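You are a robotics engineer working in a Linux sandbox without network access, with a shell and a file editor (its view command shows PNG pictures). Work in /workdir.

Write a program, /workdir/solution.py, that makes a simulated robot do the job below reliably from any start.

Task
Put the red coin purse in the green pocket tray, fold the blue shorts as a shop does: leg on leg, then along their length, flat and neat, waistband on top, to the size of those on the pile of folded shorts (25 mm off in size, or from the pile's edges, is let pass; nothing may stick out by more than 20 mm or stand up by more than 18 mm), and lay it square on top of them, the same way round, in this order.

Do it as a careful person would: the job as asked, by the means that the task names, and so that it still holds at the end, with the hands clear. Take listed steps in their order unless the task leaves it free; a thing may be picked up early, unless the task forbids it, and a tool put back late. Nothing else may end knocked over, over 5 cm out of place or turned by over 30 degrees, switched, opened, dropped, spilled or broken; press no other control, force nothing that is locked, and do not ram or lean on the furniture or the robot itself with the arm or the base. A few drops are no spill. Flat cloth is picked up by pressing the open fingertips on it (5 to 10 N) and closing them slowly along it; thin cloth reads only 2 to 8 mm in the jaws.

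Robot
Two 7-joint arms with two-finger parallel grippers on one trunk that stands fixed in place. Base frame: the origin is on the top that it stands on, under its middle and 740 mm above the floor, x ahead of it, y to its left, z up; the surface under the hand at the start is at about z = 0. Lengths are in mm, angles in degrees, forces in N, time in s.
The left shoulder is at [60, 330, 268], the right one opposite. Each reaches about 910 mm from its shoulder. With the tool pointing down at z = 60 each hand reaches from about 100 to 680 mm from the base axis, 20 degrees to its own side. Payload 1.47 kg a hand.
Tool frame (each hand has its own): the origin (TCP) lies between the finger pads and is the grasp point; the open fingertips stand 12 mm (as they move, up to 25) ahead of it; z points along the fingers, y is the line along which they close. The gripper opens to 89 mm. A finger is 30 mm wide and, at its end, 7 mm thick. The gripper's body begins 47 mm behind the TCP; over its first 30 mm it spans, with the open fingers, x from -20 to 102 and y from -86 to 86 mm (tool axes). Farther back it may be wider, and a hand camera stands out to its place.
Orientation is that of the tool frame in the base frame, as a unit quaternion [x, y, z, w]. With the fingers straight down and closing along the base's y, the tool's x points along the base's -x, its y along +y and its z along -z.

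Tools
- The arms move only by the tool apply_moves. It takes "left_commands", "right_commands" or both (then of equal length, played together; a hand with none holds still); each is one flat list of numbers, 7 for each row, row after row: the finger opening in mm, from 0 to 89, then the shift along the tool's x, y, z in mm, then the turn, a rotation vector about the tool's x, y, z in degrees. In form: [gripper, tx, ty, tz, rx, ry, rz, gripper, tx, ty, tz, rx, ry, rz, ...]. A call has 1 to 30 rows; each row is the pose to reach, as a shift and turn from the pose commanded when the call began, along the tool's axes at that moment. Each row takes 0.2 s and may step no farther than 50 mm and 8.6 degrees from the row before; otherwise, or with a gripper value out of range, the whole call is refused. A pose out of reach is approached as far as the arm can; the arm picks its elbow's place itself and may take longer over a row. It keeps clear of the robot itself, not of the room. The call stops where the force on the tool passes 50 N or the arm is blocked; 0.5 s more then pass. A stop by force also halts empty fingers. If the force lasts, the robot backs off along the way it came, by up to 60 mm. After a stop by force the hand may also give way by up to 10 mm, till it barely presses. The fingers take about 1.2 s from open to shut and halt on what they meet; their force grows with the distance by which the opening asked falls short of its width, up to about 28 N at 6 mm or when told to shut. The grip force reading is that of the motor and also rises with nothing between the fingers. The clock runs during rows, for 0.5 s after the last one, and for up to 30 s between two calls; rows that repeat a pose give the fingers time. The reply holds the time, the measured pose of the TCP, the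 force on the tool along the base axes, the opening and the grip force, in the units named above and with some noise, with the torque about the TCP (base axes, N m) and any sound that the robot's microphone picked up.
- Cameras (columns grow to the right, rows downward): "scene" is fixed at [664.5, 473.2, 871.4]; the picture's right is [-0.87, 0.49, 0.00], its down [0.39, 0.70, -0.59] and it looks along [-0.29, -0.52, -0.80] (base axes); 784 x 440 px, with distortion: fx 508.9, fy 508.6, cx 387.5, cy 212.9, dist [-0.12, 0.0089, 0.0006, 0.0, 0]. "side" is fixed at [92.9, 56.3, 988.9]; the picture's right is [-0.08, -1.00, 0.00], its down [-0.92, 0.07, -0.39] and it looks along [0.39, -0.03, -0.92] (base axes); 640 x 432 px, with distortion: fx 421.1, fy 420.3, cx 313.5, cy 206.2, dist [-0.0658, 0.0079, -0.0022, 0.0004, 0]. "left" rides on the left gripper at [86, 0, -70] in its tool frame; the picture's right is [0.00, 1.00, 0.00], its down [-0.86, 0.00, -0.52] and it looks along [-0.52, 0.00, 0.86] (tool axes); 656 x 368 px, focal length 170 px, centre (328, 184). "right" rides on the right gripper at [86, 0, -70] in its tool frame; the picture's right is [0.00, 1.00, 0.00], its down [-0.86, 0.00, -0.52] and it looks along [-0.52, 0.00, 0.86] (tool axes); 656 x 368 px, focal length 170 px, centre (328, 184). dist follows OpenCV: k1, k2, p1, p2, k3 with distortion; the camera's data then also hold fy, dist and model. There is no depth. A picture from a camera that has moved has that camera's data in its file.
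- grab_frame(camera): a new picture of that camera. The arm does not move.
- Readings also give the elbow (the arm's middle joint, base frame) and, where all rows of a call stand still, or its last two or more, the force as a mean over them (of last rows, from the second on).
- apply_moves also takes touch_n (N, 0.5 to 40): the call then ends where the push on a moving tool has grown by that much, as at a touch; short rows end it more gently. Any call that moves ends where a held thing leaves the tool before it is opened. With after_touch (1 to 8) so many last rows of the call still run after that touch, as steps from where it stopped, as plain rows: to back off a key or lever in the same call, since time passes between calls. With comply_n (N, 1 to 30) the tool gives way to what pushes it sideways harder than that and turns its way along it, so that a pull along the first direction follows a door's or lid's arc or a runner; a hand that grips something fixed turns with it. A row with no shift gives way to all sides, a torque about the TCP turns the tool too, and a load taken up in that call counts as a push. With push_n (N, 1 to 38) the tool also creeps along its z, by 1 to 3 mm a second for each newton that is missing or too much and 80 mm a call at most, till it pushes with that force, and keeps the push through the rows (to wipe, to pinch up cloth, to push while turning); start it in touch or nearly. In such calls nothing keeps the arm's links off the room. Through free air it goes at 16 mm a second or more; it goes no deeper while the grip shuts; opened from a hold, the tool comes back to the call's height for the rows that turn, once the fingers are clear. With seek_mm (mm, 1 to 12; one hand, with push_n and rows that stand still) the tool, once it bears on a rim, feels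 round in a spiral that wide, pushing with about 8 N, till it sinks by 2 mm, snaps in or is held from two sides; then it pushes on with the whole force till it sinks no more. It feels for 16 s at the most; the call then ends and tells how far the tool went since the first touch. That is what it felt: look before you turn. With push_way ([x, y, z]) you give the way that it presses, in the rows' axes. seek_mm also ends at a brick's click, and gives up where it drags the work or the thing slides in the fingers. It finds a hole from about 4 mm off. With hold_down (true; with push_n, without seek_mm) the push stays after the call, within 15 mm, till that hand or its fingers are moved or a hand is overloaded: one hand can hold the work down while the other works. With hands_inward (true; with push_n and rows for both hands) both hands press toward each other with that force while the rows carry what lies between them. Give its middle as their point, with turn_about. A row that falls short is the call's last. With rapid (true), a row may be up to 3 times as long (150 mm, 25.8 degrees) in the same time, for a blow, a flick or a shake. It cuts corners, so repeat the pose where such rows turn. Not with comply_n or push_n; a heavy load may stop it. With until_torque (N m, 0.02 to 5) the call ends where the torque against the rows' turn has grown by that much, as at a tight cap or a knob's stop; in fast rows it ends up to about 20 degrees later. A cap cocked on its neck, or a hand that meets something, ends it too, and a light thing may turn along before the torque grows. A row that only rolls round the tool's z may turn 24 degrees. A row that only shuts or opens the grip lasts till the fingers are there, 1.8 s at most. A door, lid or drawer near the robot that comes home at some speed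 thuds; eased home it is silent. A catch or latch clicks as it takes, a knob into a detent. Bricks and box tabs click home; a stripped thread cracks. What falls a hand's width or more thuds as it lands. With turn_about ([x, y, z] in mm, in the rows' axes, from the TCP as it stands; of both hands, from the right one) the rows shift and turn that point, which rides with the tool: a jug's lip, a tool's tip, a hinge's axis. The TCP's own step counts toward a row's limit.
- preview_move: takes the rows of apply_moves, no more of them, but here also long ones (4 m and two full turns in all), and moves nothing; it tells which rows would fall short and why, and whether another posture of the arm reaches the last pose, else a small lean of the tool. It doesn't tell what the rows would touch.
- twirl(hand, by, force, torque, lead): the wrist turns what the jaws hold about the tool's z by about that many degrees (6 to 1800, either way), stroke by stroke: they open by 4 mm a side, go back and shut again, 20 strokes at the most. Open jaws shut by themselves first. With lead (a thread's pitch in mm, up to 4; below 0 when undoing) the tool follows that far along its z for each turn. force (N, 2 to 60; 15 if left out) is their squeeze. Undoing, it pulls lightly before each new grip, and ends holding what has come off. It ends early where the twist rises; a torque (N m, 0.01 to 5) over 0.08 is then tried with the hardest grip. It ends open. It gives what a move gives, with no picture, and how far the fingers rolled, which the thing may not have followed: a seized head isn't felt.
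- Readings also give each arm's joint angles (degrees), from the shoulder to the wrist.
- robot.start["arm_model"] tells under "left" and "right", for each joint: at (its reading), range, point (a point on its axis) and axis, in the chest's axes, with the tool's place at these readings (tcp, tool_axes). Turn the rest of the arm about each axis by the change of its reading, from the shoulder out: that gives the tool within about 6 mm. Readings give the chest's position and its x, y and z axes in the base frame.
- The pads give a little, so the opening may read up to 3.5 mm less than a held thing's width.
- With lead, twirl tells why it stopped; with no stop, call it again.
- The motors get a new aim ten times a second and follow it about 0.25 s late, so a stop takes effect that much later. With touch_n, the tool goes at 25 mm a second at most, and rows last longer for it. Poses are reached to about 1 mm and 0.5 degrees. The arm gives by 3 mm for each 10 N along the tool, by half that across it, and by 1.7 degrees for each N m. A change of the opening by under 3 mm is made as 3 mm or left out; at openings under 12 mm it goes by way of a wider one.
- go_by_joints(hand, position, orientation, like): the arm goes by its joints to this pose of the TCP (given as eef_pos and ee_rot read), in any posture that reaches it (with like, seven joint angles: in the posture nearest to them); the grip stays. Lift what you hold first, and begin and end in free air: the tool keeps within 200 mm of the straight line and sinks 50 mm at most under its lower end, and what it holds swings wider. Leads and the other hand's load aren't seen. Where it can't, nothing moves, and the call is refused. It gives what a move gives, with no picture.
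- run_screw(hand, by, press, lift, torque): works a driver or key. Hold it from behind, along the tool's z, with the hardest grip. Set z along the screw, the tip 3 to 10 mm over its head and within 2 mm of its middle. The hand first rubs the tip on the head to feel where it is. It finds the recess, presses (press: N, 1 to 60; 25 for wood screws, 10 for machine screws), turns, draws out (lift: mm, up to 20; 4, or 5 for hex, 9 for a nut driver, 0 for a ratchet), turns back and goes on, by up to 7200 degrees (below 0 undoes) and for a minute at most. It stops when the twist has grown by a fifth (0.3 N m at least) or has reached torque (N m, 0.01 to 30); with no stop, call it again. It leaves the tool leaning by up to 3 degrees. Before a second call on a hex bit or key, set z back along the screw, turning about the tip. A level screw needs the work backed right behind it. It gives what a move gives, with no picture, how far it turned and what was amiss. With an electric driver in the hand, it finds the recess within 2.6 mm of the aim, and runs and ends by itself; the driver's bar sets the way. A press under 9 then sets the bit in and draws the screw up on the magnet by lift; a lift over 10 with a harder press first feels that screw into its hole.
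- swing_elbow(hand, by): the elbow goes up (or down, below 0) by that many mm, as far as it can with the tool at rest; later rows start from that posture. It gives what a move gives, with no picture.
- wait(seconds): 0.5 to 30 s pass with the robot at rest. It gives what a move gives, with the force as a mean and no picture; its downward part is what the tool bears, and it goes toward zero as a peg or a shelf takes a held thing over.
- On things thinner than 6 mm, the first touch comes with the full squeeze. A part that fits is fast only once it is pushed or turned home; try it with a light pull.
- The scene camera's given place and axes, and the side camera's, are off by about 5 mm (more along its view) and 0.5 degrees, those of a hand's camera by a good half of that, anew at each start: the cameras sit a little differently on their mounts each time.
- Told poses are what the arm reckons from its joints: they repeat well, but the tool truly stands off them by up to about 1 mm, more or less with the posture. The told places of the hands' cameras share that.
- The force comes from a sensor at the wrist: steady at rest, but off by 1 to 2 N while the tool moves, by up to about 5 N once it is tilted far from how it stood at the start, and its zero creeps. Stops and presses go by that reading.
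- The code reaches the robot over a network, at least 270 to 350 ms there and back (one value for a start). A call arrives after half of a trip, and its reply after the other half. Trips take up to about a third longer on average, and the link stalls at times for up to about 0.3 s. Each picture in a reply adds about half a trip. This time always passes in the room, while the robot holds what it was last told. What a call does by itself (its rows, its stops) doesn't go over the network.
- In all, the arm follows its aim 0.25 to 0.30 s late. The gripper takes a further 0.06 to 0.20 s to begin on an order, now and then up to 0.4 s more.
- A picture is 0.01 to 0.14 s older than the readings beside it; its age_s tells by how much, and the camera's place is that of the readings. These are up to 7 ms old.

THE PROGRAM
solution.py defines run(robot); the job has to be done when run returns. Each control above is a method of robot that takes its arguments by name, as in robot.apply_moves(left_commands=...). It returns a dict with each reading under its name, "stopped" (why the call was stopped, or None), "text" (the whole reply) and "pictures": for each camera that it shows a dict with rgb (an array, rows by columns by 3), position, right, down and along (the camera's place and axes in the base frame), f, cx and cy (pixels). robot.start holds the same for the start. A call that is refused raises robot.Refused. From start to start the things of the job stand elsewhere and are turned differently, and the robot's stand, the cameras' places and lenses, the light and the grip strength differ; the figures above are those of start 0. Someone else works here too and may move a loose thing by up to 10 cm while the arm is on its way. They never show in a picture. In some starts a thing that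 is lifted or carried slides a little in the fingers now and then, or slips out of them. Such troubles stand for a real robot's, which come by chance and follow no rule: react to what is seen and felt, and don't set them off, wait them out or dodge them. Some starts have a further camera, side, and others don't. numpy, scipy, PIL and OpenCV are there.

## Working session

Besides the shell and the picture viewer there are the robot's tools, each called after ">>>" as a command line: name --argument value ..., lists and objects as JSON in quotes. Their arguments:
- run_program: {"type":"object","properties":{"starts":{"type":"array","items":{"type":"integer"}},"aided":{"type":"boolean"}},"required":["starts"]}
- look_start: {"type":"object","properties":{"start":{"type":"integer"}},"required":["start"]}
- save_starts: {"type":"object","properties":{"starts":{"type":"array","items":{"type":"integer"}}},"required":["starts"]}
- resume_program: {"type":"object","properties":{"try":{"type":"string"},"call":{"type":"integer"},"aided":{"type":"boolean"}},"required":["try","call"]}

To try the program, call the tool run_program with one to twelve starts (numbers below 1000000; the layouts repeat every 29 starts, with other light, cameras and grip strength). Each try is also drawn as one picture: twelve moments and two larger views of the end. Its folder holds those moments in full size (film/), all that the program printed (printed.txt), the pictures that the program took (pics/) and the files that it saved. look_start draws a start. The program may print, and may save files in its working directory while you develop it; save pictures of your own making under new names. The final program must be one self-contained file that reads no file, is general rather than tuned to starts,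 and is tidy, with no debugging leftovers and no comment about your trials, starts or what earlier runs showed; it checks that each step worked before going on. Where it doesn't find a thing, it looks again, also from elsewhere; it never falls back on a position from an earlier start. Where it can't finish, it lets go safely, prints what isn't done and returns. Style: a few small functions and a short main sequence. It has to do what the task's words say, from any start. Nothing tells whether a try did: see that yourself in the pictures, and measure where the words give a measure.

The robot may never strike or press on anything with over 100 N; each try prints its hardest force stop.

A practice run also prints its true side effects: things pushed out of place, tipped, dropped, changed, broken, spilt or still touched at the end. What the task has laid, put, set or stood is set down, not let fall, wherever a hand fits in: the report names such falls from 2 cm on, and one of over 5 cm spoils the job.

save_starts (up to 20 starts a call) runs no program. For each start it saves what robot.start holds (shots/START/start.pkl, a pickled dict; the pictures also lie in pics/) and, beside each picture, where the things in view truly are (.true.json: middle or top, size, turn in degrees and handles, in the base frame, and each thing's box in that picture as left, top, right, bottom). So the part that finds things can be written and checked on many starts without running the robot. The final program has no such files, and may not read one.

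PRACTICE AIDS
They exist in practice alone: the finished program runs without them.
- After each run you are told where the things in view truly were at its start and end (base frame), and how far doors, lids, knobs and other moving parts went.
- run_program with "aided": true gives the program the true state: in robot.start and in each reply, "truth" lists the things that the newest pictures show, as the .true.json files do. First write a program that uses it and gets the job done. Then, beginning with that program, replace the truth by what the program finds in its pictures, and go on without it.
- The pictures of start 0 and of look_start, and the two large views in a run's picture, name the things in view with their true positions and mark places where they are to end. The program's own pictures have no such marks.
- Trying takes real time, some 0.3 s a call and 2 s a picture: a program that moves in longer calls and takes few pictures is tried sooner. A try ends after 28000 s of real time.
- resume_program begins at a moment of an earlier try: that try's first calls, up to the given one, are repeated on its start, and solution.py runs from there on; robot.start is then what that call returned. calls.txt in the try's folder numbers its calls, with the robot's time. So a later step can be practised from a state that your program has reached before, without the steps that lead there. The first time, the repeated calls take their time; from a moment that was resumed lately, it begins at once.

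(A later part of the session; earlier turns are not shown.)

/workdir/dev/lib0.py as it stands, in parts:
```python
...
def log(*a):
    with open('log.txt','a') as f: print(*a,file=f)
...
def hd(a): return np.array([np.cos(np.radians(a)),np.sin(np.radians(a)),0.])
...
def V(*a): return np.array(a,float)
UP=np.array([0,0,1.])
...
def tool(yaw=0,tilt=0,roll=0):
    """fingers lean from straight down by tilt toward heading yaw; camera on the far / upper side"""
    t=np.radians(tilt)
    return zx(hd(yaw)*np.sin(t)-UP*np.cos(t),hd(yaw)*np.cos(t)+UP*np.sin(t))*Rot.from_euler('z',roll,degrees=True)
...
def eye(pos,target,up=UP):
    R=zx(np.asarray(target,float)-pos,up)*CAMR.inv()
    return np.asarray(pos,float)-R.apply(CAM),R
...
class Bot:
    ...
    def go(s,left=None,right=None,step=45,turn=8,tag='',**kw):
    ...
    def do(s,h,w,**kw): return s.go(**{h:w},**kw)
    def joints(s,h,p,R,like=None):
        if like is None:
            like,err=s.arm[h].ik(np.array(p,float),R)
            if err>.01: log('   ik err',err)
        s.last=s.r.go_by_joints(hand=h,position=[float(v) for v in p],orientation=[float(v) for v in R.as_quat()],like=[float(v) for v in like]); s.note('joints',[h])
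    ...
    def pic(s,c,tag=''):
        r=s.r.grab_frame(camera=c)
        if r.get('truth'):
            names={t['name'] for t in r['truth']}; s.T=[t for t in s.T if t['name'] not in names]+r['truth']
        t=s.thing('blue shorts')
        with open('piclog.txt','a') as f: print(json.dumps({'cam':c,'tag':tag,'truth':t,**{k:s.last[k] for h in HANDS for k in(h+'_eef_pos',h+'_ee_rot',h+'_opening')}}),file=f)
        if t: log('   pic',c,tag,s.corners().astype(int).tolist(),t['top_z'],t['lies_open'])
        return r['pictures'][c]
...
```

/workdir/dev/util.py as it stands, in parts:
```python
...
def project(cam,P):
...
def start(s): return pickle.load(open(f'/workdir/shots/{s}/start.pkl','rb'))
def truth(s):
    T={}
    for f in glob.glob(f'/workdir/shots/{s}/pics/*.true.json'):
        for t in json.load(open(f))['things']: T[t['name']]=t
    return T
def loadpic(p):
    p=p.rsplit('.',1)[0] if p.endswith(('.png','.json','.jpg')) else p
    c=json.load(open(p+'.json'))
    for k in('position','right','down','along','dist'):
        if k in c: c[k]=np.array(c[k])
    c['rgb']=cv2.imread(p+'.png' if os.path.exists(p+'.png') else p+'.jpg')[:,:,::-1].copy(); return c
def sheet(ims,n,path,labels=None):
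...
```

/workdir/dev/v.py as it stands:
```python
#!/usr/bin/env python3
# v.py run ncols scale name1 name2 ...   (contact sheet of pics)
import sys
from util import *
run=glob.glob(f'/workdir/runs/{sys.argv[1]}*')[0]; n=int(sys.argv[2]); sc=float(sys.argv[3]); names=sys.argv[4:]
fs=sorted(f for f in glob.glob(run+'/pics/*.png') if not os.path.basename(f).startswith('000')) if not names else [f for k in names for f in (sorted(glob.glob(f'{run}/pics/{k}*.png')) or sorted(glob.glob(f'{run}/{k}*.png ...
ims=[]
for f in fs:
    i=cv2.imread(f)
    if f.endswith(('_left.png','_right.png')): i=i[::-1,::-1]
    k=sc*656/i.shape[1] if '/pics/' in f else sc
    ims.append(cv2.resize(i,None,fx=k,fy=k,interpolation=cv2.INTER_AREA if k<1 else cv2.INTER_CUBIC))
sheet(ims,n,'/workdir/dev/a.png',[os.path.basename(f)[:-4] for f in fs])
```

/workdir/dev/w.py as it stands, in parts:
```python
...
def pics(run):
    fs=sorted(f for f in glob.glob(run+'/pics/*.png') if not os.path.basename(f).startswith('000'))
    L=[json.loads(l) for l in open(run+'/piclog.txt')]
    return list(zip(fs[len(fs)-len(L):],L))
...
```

View /workdir/dev/a.png

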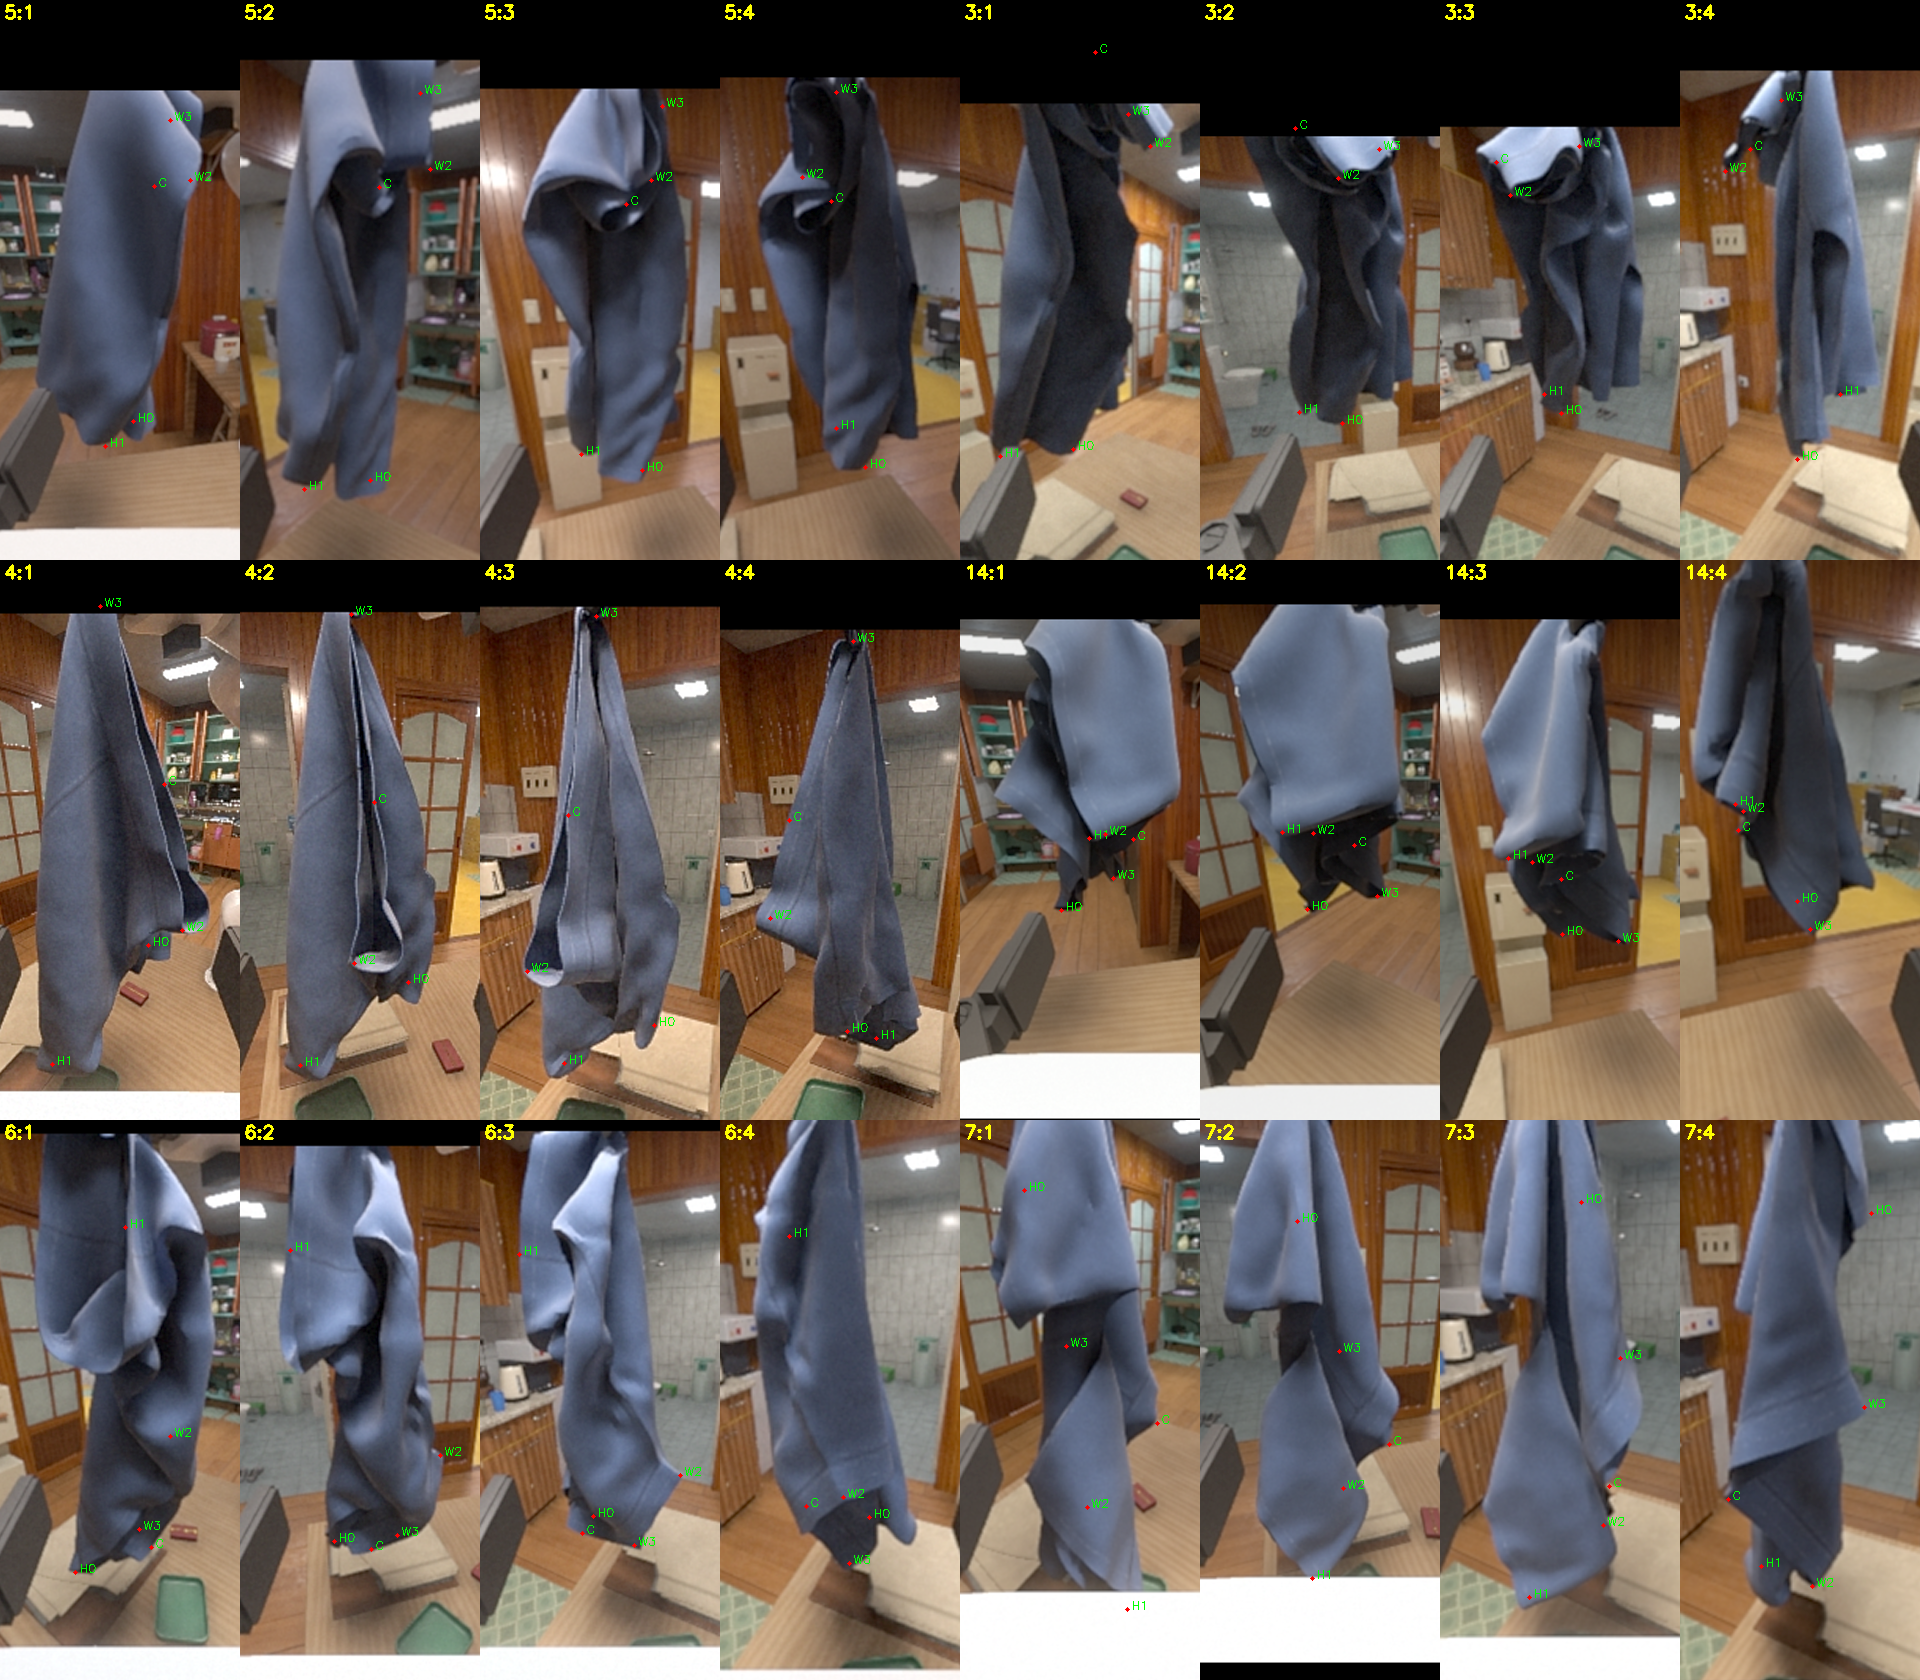

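```bash
cd /workdir/dev; tail -2 ../runs/005_start4/log.txt | cut -c1-60; cat ../runs/005_start4/calls.txt | tr '\n' ';'; cat > m5.py <<'E'
from w import *
ims=[]
for s,i in((4,1),(4,2),(4,3),(3,2),(14,2),(7,3)):
    f,l=pics(f'../runs/005_start{s}')[i]; c=loadpic(f); g=cv2.GaussianBlur(c['rgb'].astype(np.float32),(0,0),.8)+6
    br=np.log(g[...,2]/g[...,0]); bg=np.log(g[...,2]/g[...,1])
    ims.append(np.hstack([c['rgb'][::-1,::-1,::-1][:,120:540],cv2.applyColorMap(np.clip(128+br*200,0,255).astype(np.uint8),cv2.COLORMAP_JET)[::-1,::-1][:,190:470],cv2.applyColorMap(np.clip(128+bg*300,0,255).astype(np.uint8),cv2.COLORMAP_JET)[::-1,::-1][:,190:470]]))
sheet(ims,2,'a.png')
E
python3 m5.py
```

```text
[200s t=31.6]   R(454 -103 778) o=3.1 F=[-0.1, -0.9, -1.7] q
   pic left  [[393, -75, 339], [543, -194, 143], [525, -2, 4
1 4.9 s go_by_joints;2 7.0 s apply_moves;3 8.9 s apply_moves;4 12.8 s apply_moves;5 13.1 s grab_frame;6 16.2 s go_by_joints;7 22.2 s apply_moves;8 23.2 s apply_moves;9 23.7 s grab_frame;10 25.9 s apply_moves;11 26.2 s grab_frame;12 28.4 s apply_moves;13 28.9 s grab_frame;14 31.6 s apply_moves;15 33.6 s wait;16 34.0 s grab_frame;
```

View /workdir/dev/a.png

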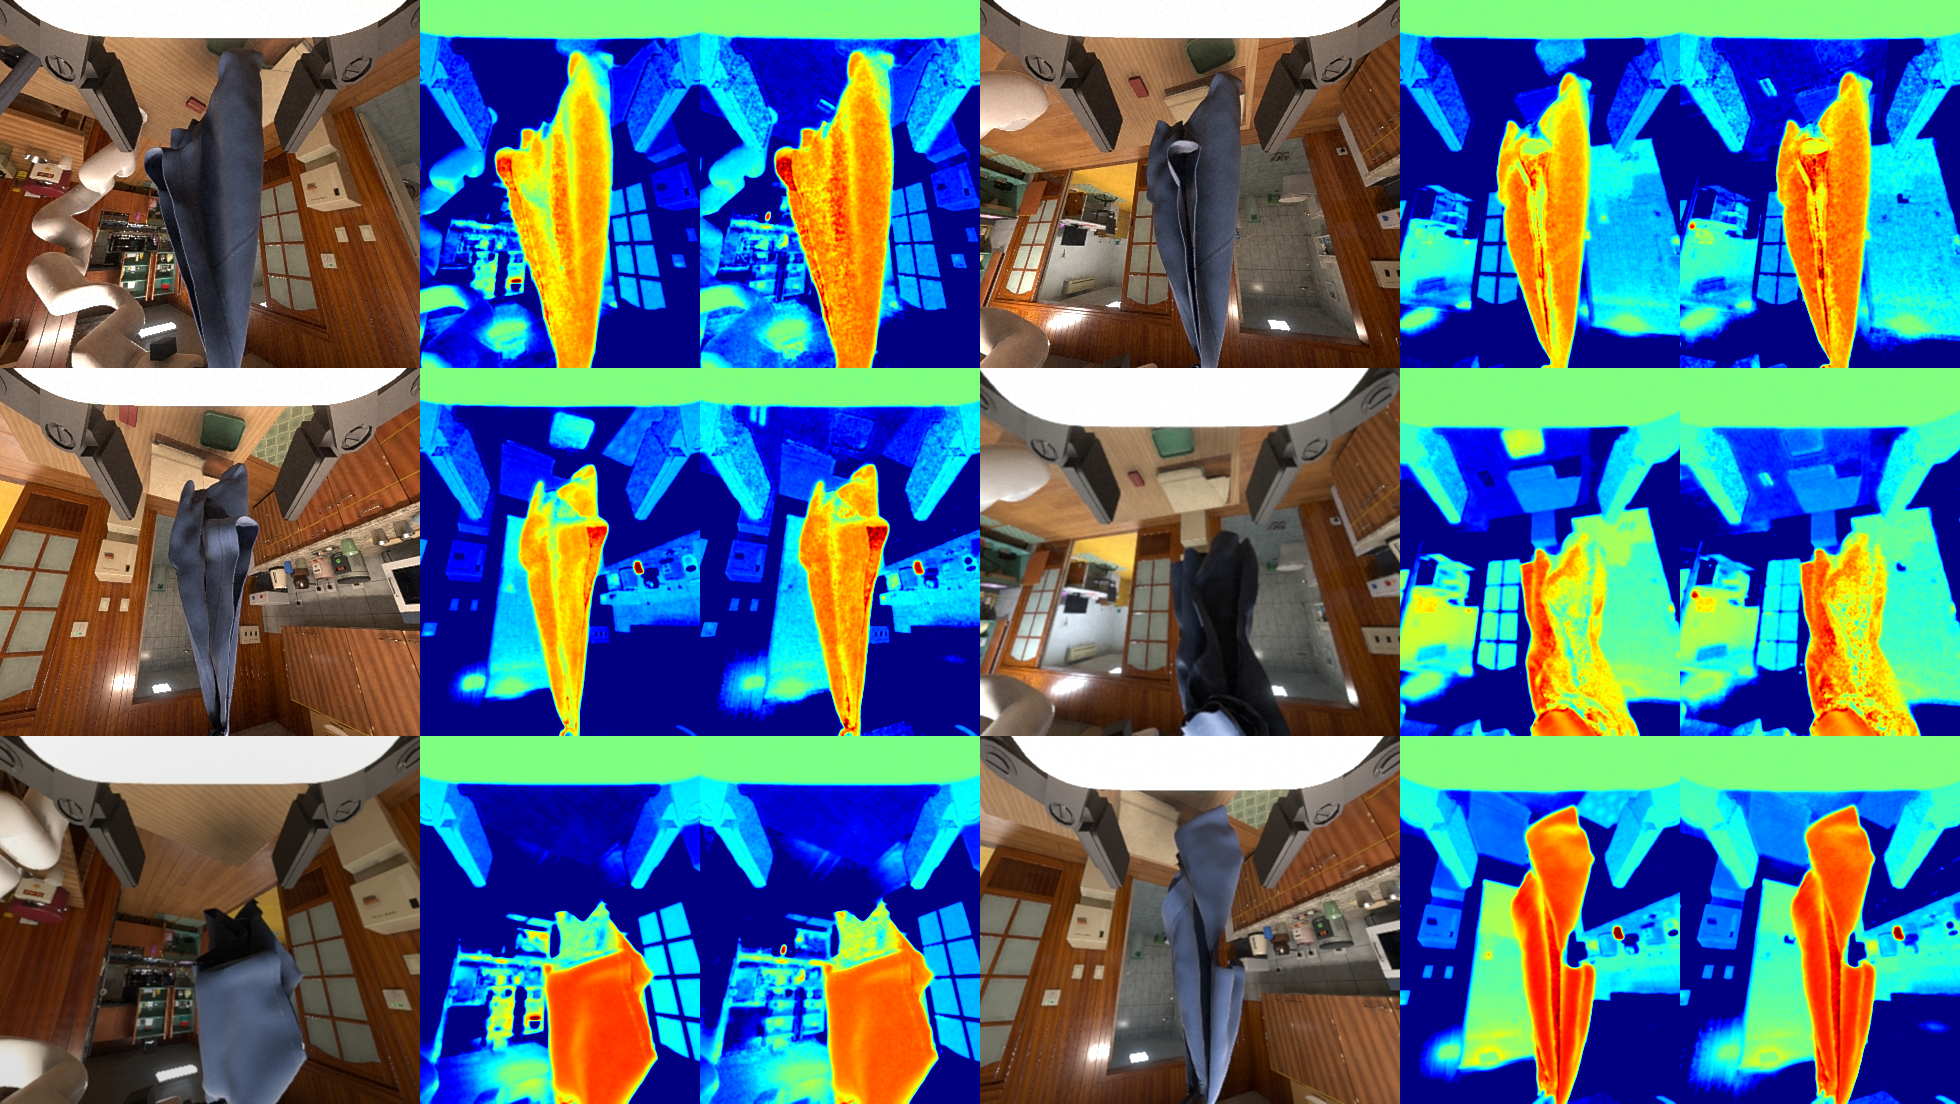

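```bash
cd /workdir/dev; cat >> util.py <<'E'
def ray(c,uv):
    x=(uv[0]-c['cx'])/c['f']; y=(uv[1]-c['cy'])/c.get('fy',c['f'])
    if c.get('dist') is not None:
        x,y=cv2.undistortPoints(np.array([[[x,y]]],float),np.eye(3),np.array(c['dist']))[0,0]
    d=c['along']+x*c['right']+y*c['down']; return d/np.linalg.norm(d)
def tri(obs):
    A=0;B=0
    for c,uv in obs:
        d=ray(c,uv); M=np.eye(3)-np.outer(d,d); A=A+M; B=B+M@c['position']
    return np.linalg.solve(A,B)
E
python3 - <<'E'
from w import *
from lib0 import *
P=pics('../runs/005_start4'); obs=[(loadpic(P[i][0]),uv) for i,uv in((1,(385,215)),(2,(330,227)),(3,(290,217)))]
X=tri(obs); print(X,[project(c,X)-uv for c,uv in obs])
E
cat > e4.py <<'E'
def run(robot):
    b=Bot(robot)
    X=V(434,17,431); a=-80
    b.joints('left',X-hd(a)*60+UP*22,tool(a,90))
    b.pic('left')
    b.go(left=[(X+hd(a)*15+UP*22,None,89)])
    b.pic('left')
    b.go(left=[(None,None,0)])
    b.pic('left')
    b.go(left=(V(400,140,560),tool(-90,25)),right=(V(400,-140,560),tool(90,45)),step=30)
    b.pic('scene'); b.pic('side')
    b.go(left=(V(400,200,560),None),right=(V(400,-200,560),None),step=5,touch_n=4)
    b.pic('scene'); b.pic('side'); b.pic('left'); b.pic('right')
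E
cat lib0.py e4.py > ../solution.py
```

```text
[379.70831306  -0.80759792 449.53021575] [array([-5.1497404 , -1.15245346]), array([ 5.86036608, -0.57692862]), array([-5.69609812,  1.53977448])]
```

```bash
cd /workdir/dev; sed -i 's/X=V(434,17,431); a=-80/X=V(383,-5,447); a=-55/' e4.py; cat lib0.py e4.py > ../solution.py; grep pic ../runs/005_start4/log.txt
```

```text
   pic right  [[443, -676, 1], [517, -563, 1], [423, -507, 5], [329, -610, 4], [443, -569, 1]] 114.0 0.17
   pic left  [[393, -115, 338], [570, -71, 142], [407, 32, 464], [468, -94, 760], [414, -28, 598]] 780.0 0.12
   pic left  [[403, -136, 336], [570, -50, 143], [401, 15, 459], [468, -94, 760], [411, -39, 595]] 780.0 0.12
   pic left  [[409, -145, 337], [573, -48, 144], [391, 5, 459], [468, -94, 760], [408, -46, 595]] 780.0 0.12
   pic left  [[393, -75, 339], [543, -194, 143], [525, -2, 457], [469, -111, 761], [488, -36, 593]] 780.0 0.12
```

>>> resume_program --try "runs/005_start4" --call 13 --aided true

```text
start 4: the program ran to its end; ended at 49 s after 14 calls; force stops 0; side effects: din shorts is still touched; picture: runs/006_start4/film.png
truly, at the start (base frame, mm): red coin purse middle [362.0, -324.0, 10.0], turned 133.0 degrees; din dish top [521.0, -79.0, 4.0], turned 148.0 degrees; blue shorts middle [415.0, -639.0, 34.0], its own corners (two of the hem, then the upper outer ends) [[443.0, -676.0, 1.0], [520.0, -571.0, 1.0], [440.0, -505.0, 5.0], [324.0, -600.0, 2.0]], the middle of its top edge [448.0, -568.0, 1.0], 18% lying open; green pocket tray middle [521.0, -79.0, 11.0], turned 148.0 degrees; folded beige shorts middle [664.0, -282.0, 30.0], turned 49.0 degrees; folded grey shorts middle [685.0, -285.0, 14.0], turned 47.0 degrees; linen board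 middle [669.0, -280.0, 3.0], turned 48.0 degrees
truly, at the end (base frame, mm): red coin purse middle [362.0, -324.0, 10.0], turned 133.0 degrees; din dish top [521.0, -79.0, 4.0], turned 148.0 degrees; blue shorts middle [404.0, 20.0, 330.0], its own corners (two of the hem, then the upper outer ends) [[435.0, -133.0, 92.0], [430.0, 199.0, 84.0], [400.0, 184.0, 568.0], [401.0, -164.0, 536.0]], the middle of its top edge [393.0, 31.0, 558.0], 12% lying open
```

```bash
cd /workdir/dev; ls ../runs | tail -1; cat ../runs/006*/log.txt; python3 v.py 006 3 0.95
```

```text
006_start4
[10s t=31.9] joints  L(348 44 469) o=88.7 F=[-0.1, -0.7, -0.1] q(81 -55 -25 166 21 -29 -39)
   pic left  [[400, -146, 338], [576, -83, 143], [397, 10, 459], [468, -94, 760], [410, -41, 596]] 780.0 0.12
[20s t=34.5]   L(392 -17 470) o=88.7 F=[0.2, -0.4, -0.2] q(98 -39 -41 155 13 -37 -35)
   pic left  [[409, -148, 337], [575, -58, 143], [394, 2, 457], [468, -94, 760], [409, -47, 594]] 780.0 0.12
[35s t=38.9]   L(392 -16 469) o=3.1 F=[0.0, -0.2, 0.2] q(98 -39 -41 155 13 -37 -35)
   pic left  [[402, -144, 338], [578, -76, 143], [384, -4, 458], [468, -94, 760], [410, -45, 595]] 780.0 0.11
[56s t=43.2]   L(400 139 560) o=3.1 F=[-0.4, -0.6, -1.5] q(79 -21 -45 80 6 100 -54) R(400 -140 560) o=3.1 F=[0.1, -0.9, -2.2] q(-7 -19 5 94 48 101 -80)
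   pic scene  [[410, -118, 91], [421, 178, 85], [400, 155, 568], [401, -136, 536], [344, 27, 533]] 575.0 0.14
   pic side  [[454, -115, 93], [423, 164, 84], [400, 155, 568], [401, -136, 536], [344, 26, 533]] 575.0 0.14
[75s t=46.8]  stopped in row 8 (right hand): the force on the tool changed by as much as was asked; the  L(400 168 560) o=3.1 F=[-0.2, -3.1, -1.7] q(77 -23 -45 81 5 102 -56) R(401 -168 560) o=3.1 F=[0.1, 1.0, -2.0] q(-8 -19 2 94 48 104 -83)
   pic scene  [[429, -128, 92], [427, 195, 84], [400, 184, 568], [401, -164, 536], [393, 31, 559]] 573.0 0.12
   pic side  [[440, -134, 92], [435, 207, 85], [400, 184, 568], [401, -164, 536], [393, 31, 558]] 573.0 0.12
   pic left  [[431, -131, 92], [434, 199, 85], [400, 184, 568], [401, -164, 536], [393, 31, 558]] 573.0 0.12
   pic right  [[429, -132, 91], [430, 194, 84], [400, 184, 568], [401, -164, 536], [393, 31, 558]] 573.0 0.12
```

View /workdir/dev/a.png

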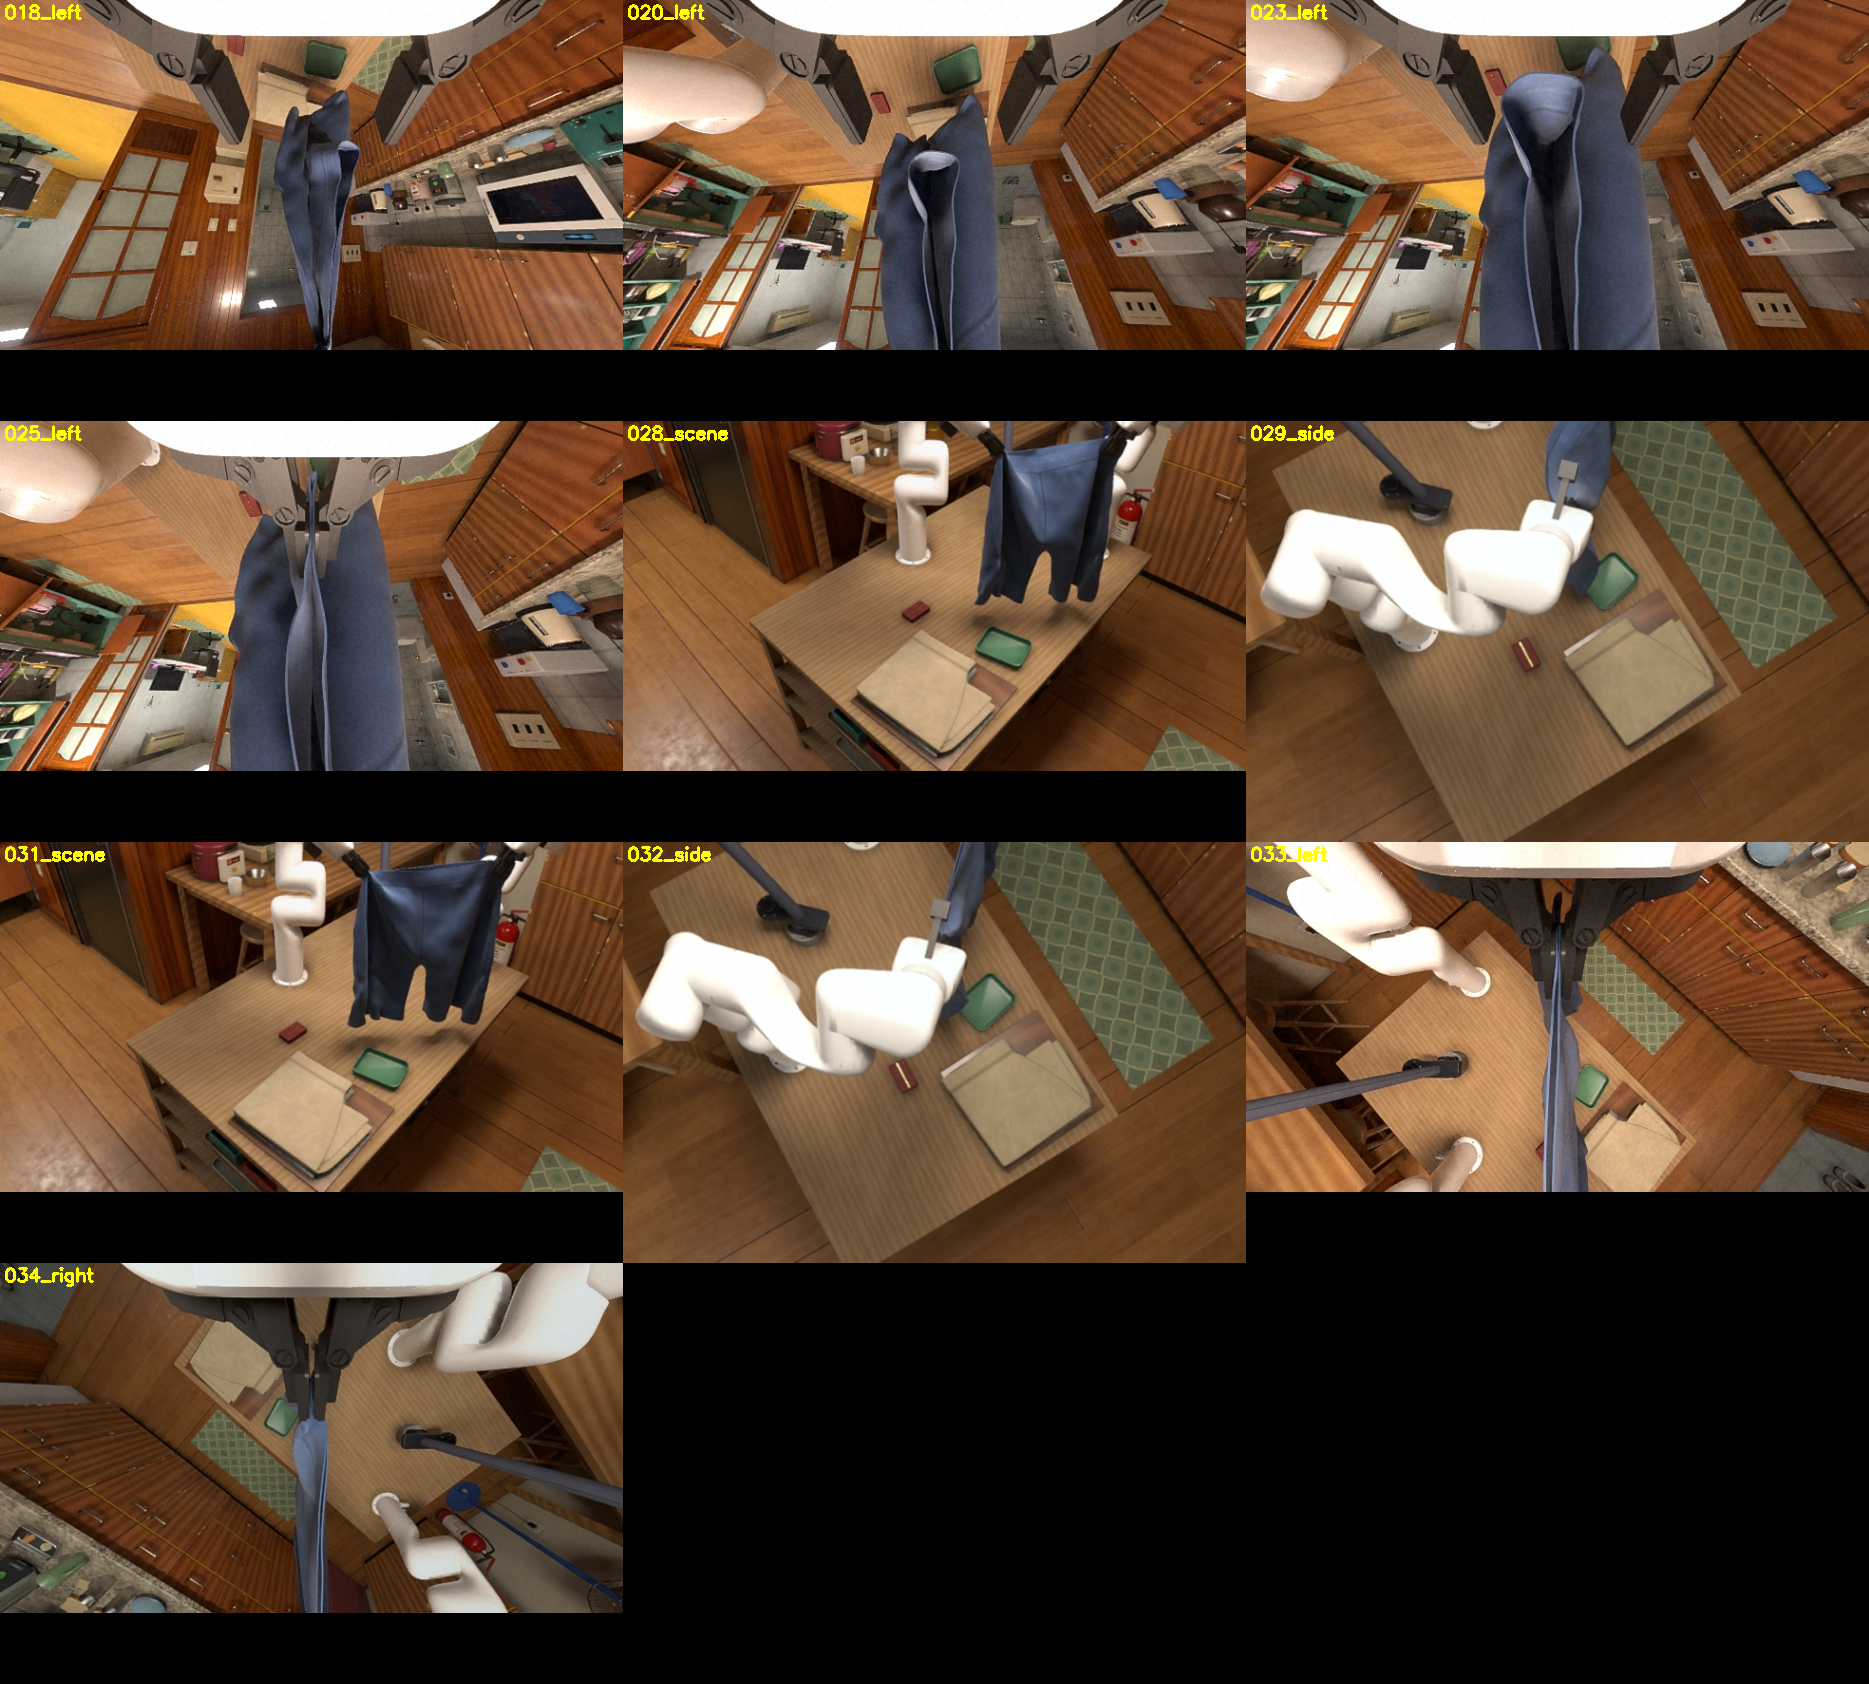

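```bash
cd /workdir/dev; cat > m6.py <<'E'
from util import *
c=loadpic('../runs/006_start4/pics/031_scene.png')
Z,Y=np.meshgrid(np.arange(640,20,-1.),np.arange(-300,300,1.),indexing='ij')
uv=project(c,np.stack([Y*0+400,Y,Z],-1)).astype(np.float32)
a=cv2.remap(np.ascontiguousarray(c['rgb'][:,:,::-1]),uv[...,0],uv[...,1],cv2.INTER_CUBIC); a=(255*(a/255.)**.6).astype(np.uint8)
cv2.imwrite('b.png',a)
ims=[];lab=[]
for s in range(29):
    T=truth(s)
    if 'folded beige shorts' not in T: continue
    p=T['folded beige shorts']; yaw=np.radians(p['yaw']-91.2); R=np.array([[np.cos(yaw),np.sin(yaw)],[-np.sin(yaw),np.cos(yaw)]])
    f=lambda q:R@(np.array(q[:2])-p['centre'][:2])+[619,222]
    im=np.zeros((330,235,3),np.uint8); px=lambda q:(int((470-q[1])/4),int((860-q[0])/4))
    cv2.rectangle(im,px((800,400)),px((-400,-400)),(90,120,150),-1)
    cv2.rectangle(im,px((776,384)),px((466,66)),(160,200,210),-1)
    t=T['green pocket tray']; bx=cv2.boxPoints((tuple(t['centre'][:2]),tuple(t['size'][:2]),t['yaw'])); cv2.fillPoly(im,[np.array([px(f(q)) for q in bx])],(0,160,0))
    for q,r in(((60,330),65),((60,-330),65),((0,0),50)): cv2.circle(im,px(f(q)),r//4,(255,255,255),-1)
    for q,col in(((60,330),(255,255,0)),((60,-330),(0,0,255))):
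        for r in(715,840): cv2.circle(im,px(f(q)),r//4,col,1)
    ims.append(im); lab.append(s)
sheet(ims,8,'a.png',lab)
E
python3 m6.py
```

```text
(no output)
```

View /workdir/dev/a.png

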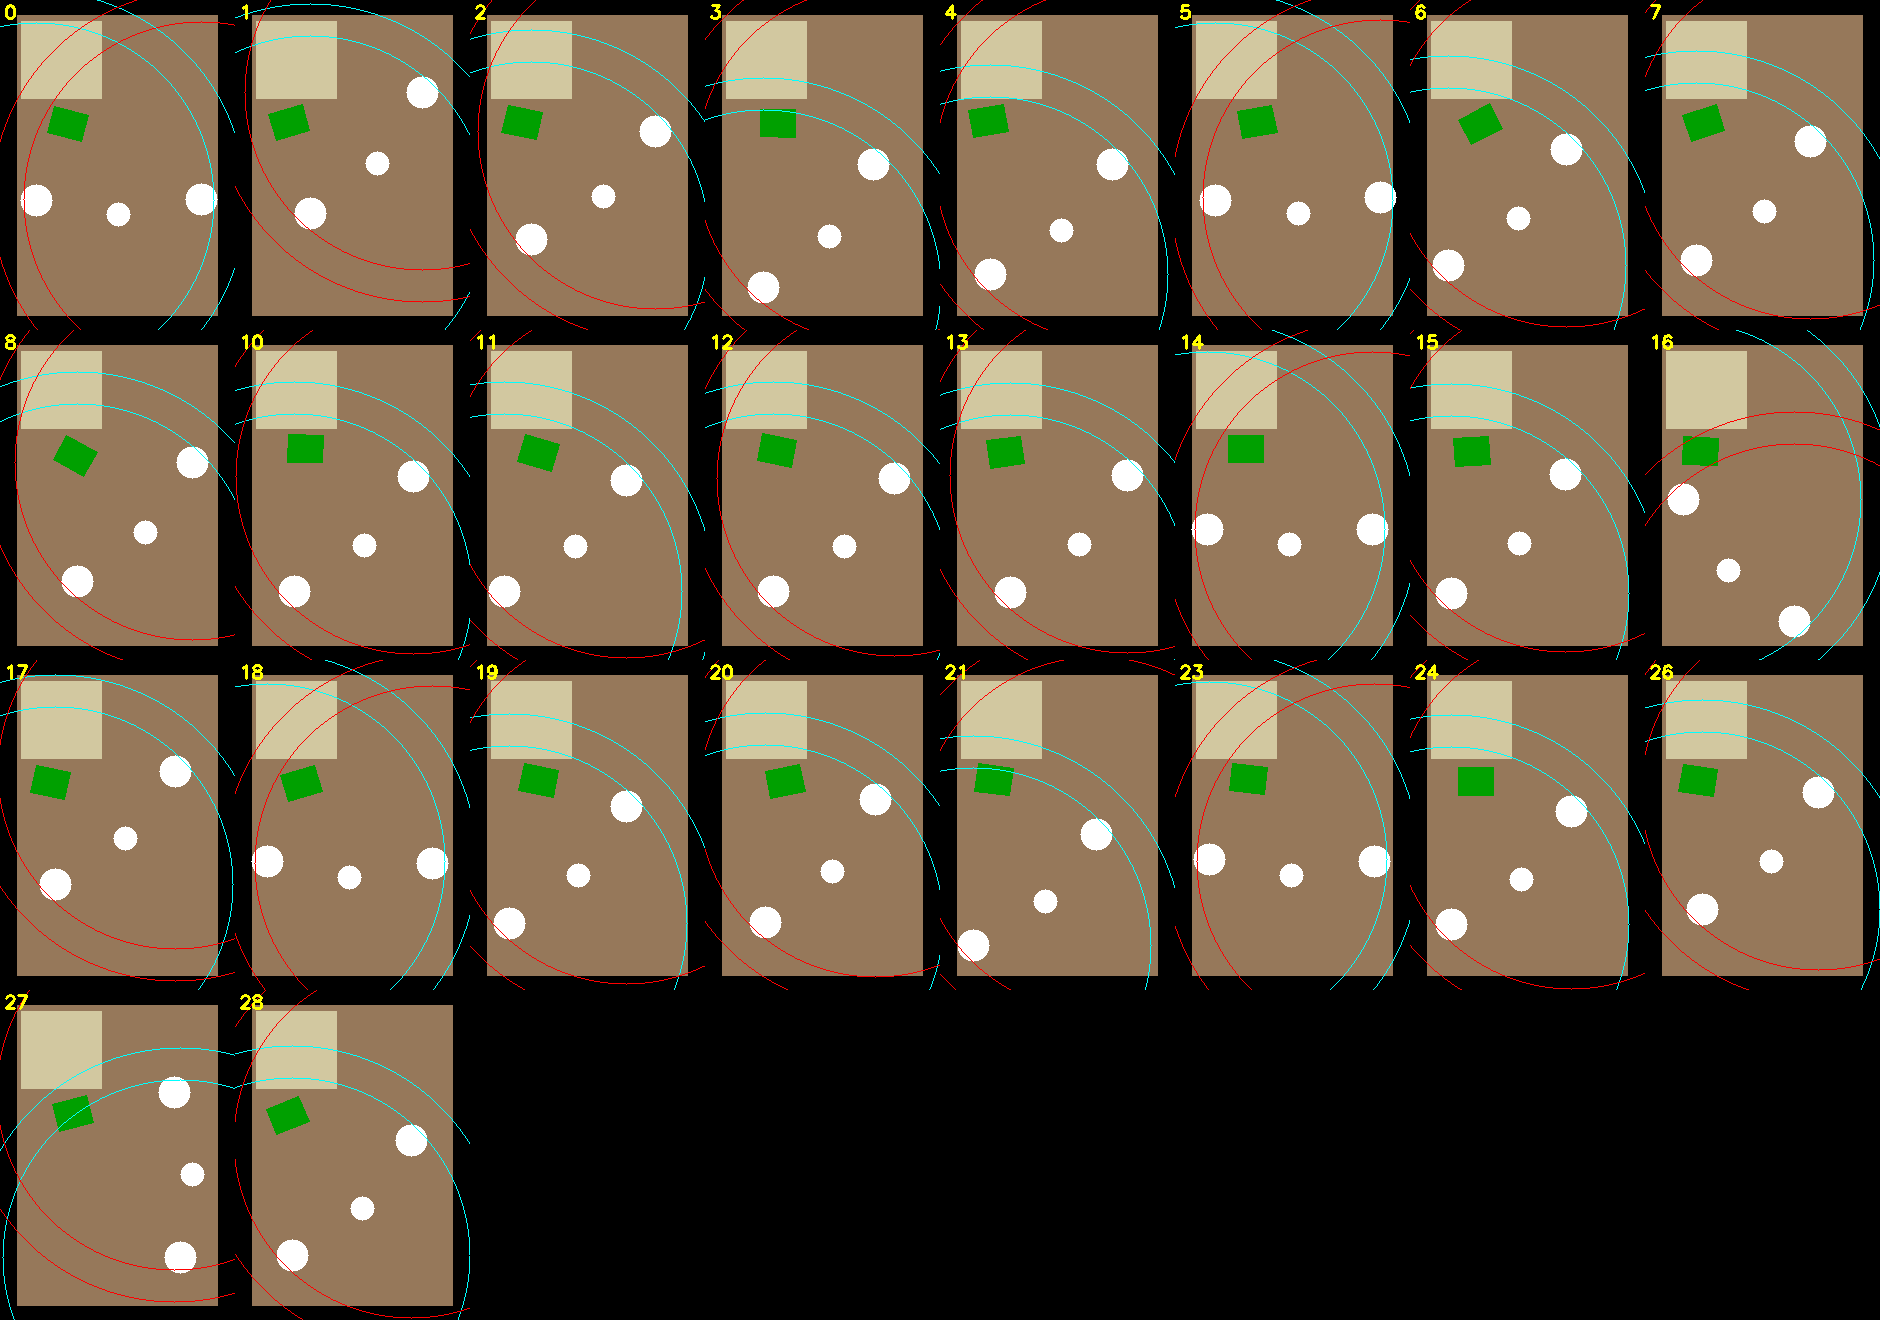

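View /workdir/dev/b.png

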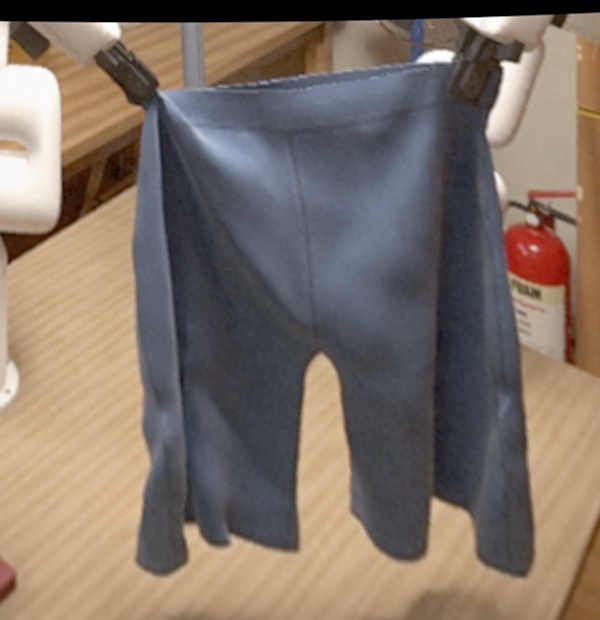

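```bash
cd /workdir/dev; cat >> lib0.py <<'E'
def pinch(b,h,P,R,opening=50,above=120):
    x=R.apply([1,0,0]); T=P-R.apply([-15*np.sign(x[2])*(abs(x[2])>.05),0,24])
    b.do(h,[(T+UP*above,R,opening),(T+UP*14,R)])
    b.do(h,(T-UP*25,R),touch_n=4,step=5)
    b.do(h,[(None,None,g) for g in (opening,opening/2,0)],push_n=7)
E
cat > e5.py <<'E'
def run(robot):
    b=Bot(robot); H=V(470,0,0)
    if robot.start['time']<40:
        X=V(416,-44,603); a=-55; R=tool(a,72); z=R.apply([0,0,1])
        b.joints('left',X-z*60,R)
        b.go(left=[(X+z*10,None,89)])
        b.go(left=[(None,None,0)])
        b.go(right=[(None,None,60)])
        b.go(right=[(V(370,-220,780),None,89)])
        b.go(left=(H+UP*640,tool(-20,60,90)))
    else:
        b.go(left=[(V(130,165,500),tool(-90,20)),(V(130,165,200),),(V(290,165,30),Rot.from_euler('y',30,degrees=True)*tool(-90,20))],right=[(V(130,-165,500),tool(90,30)),(V(130,-165,200),),(V(290,-165,35),Rot.from_euler('y',30,degrees=True)*tool(90,30))])
        b.go(left=(None,None,25),right=(None,None,25))
        b.go(left=[(V(350,190,60),),(V(350,200,200),)],right=[(V(350,-190,60),),(V(350,-300,300),)])
        b.pic('scene')
        pinch(b,'left',V(265,10,0),tool(0,0),opening=85)
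        b.pic('scene')
        b.go(left=(V(265,10,200),))
        b.pic('scene')
        b.go(left=(H+UP*600,tool(0,0)))
    for k in(100,60,20):
        b.joints('right',*eye(H-hd(k)*300+UP*560,H+UP*450))
        b.pic('right')
    b.pic('scene')
E
cat lib0.py e5.py > ../solution.py
```

```text
(no output)
```

>>> resume_program --try "runs/005_start4" --call 13 --aided true

```text
start 4: the program crashed; ended at 46 s after 9 calls; force stops 0; side effects: din shorts is still touched; picture: runs/007_start4/film.png
truly, at the start (base frame, mm): red coin purse middle [362.0, -324.0, 10.0], turned 133.0 degrees; din dish top [521.0, -79.0, 4.0], turned 148.0 degrees; blue shorts middle [415.0, -639.0, 34.0], its own corners (two of the hem, then the upper outer ends) [[443.0, -676.0, 1.0], [520.0, -571.0, 1.0], [440.0, -505.0, 5.0], [324.0, -600.0, 2.0]], the middle of its top edge [448.0, -568.0, 1.0], 18% lying open; green pocket tray middle [521.0, -79.0, 11.0], turned 148.0 degrees; folded beige shorts middle [664.0, -282.0, 30.0], turned 49.0 degrees; folded grey shorts middle [685.0, -285.0, 14.0], turned 47.0 degrees; linen board middle [669.0, -280.0, 3.0], turned 48.0 degrees
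truly, at the end (base frame, mm): red coin purse middle [362.0, -324.0, 10.0], turned 133.0 degrees; din dish top [521.0, -79.0, 4.0], turned 148.0 degrees; blue shorts middle [497.0, 0.0, 389.0], its own corners (two of the hem, then the upper outer ends) [[533.0, -34.0, 109.0], [488.0, 47.0, 126.0], [471.0, 112.0, 551.0], [511.0, 56.0, 551.0]], the middle of its top edge [465.0, 14.0, 646.0], 10% lying open
Traceback (most recent call last):
  File "solution.py", line 136, in run
    b.joints('right',*eye(H-hd(k)*300+UP*560,H+UP*450))
    ~~~~~~~~^^^^^^^^^^^^^^^^^^^^^^^^^^^^^^^^^^^^^^^^^^^
  File "solution.py", line 96, in joints
    s.last=s.r.go_by_joints(hand=h,position=[float(v) for v in p],orientation=[float(v) for v in R.as_quat()],like=[float(v) for v in like]); s.note('joints',[h])
           ~~~~~~~~~~~~~~~~^^^^^^^^^^^^^^^^^^^^^^^^^^^^^^^^^^^^^^^^^^^^^^^^^^^^^^^^^^^^^^^^^^^^^^^^^^^^^^^^^^^^^^^^^^^^^^^^^^^^^^^^^^^^^^^^^
Refused: it found no way there; nothing moved
```

```bash
cd /workdir/dev; cat ../runs/006*/calls.txt | tr '\n' ';'; cat ../runs/007*/log.txt;  python3 w.py 007 4 400x700 all 0:
```

```text
1 4.9 s go_by_joints;2 7.0 s apply_moves;3 8.9 s apply_moves;4 12.8 s apply_moves;5 13.1 s grab_frame;6 16.2 s go_by_joints;7 22.2 s apply_moves;8 23.2 s apply_moves;9 23.7 s grab_frame;10 25.9 s apply_moves;11 26.2 s grab_frame;12 28.4 s apply_moves;13 28.9 s grab_frame;14 31.9 s go_by_joints;15 32.3 s grab_frame;16 34.5 s apply_moves;17 34.8 s grab_frame;18 38.9 s apply_moves;19 39.3 s grab_frame;20 43.2 s apply_moves;21 43.5 s grab_frame;22 44.0 s grab_frame;23 46.8 s apply_moves;24 47.2 s grab_frame;25 47.7 s grab_frame;26 48.2 s grab_frame;27 48.7 s grab_frame;[9s t=31.9] joints  L(384 3 622) o=88.7 F=[0.1, -0.7, 0.0] q(49 -37 -4 123 20 24 -24)
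[13s t=33.3]   L(422 -52 600) o=88.7 F=[0.0, -0.2, -0.3] q(52 -26 -4 119 23 16 -26)
[20s t=35.8]   L(421 -52 600) o=3.1 F=[-0.1, -0.2, -0.2] q(52 -26 -4 119 23 16 -26)
[29s t=37.9]   R(453 -102 778) o=60.5 F=[0.4, -2.2, -1.1] q(-31 -34 29 88 51 53 -27)
[35s t=39.7]   R(371 -220 779) o=88.4 F=[0.0, -1.6, -0.5] q(-22 -44 6 96 53 67 -36)
[46s t=42.8]   L(470 1 641) o=3.1 F=[-0.2, -0.7, -2.7] q(38 -17 6 95 -27 48 -56)
[54s t=45.3] joints  R(508 -212 489) o=88.4 F=[-0.4, -2.7, -0.9] q(4 10 -24 106 91 124 -113)
   pic right  [[533, -33, 109], [482, 50, 127], [458, 108, 548], [512, 57, 551], [465, 14, 646]] 649.0 0.1
```

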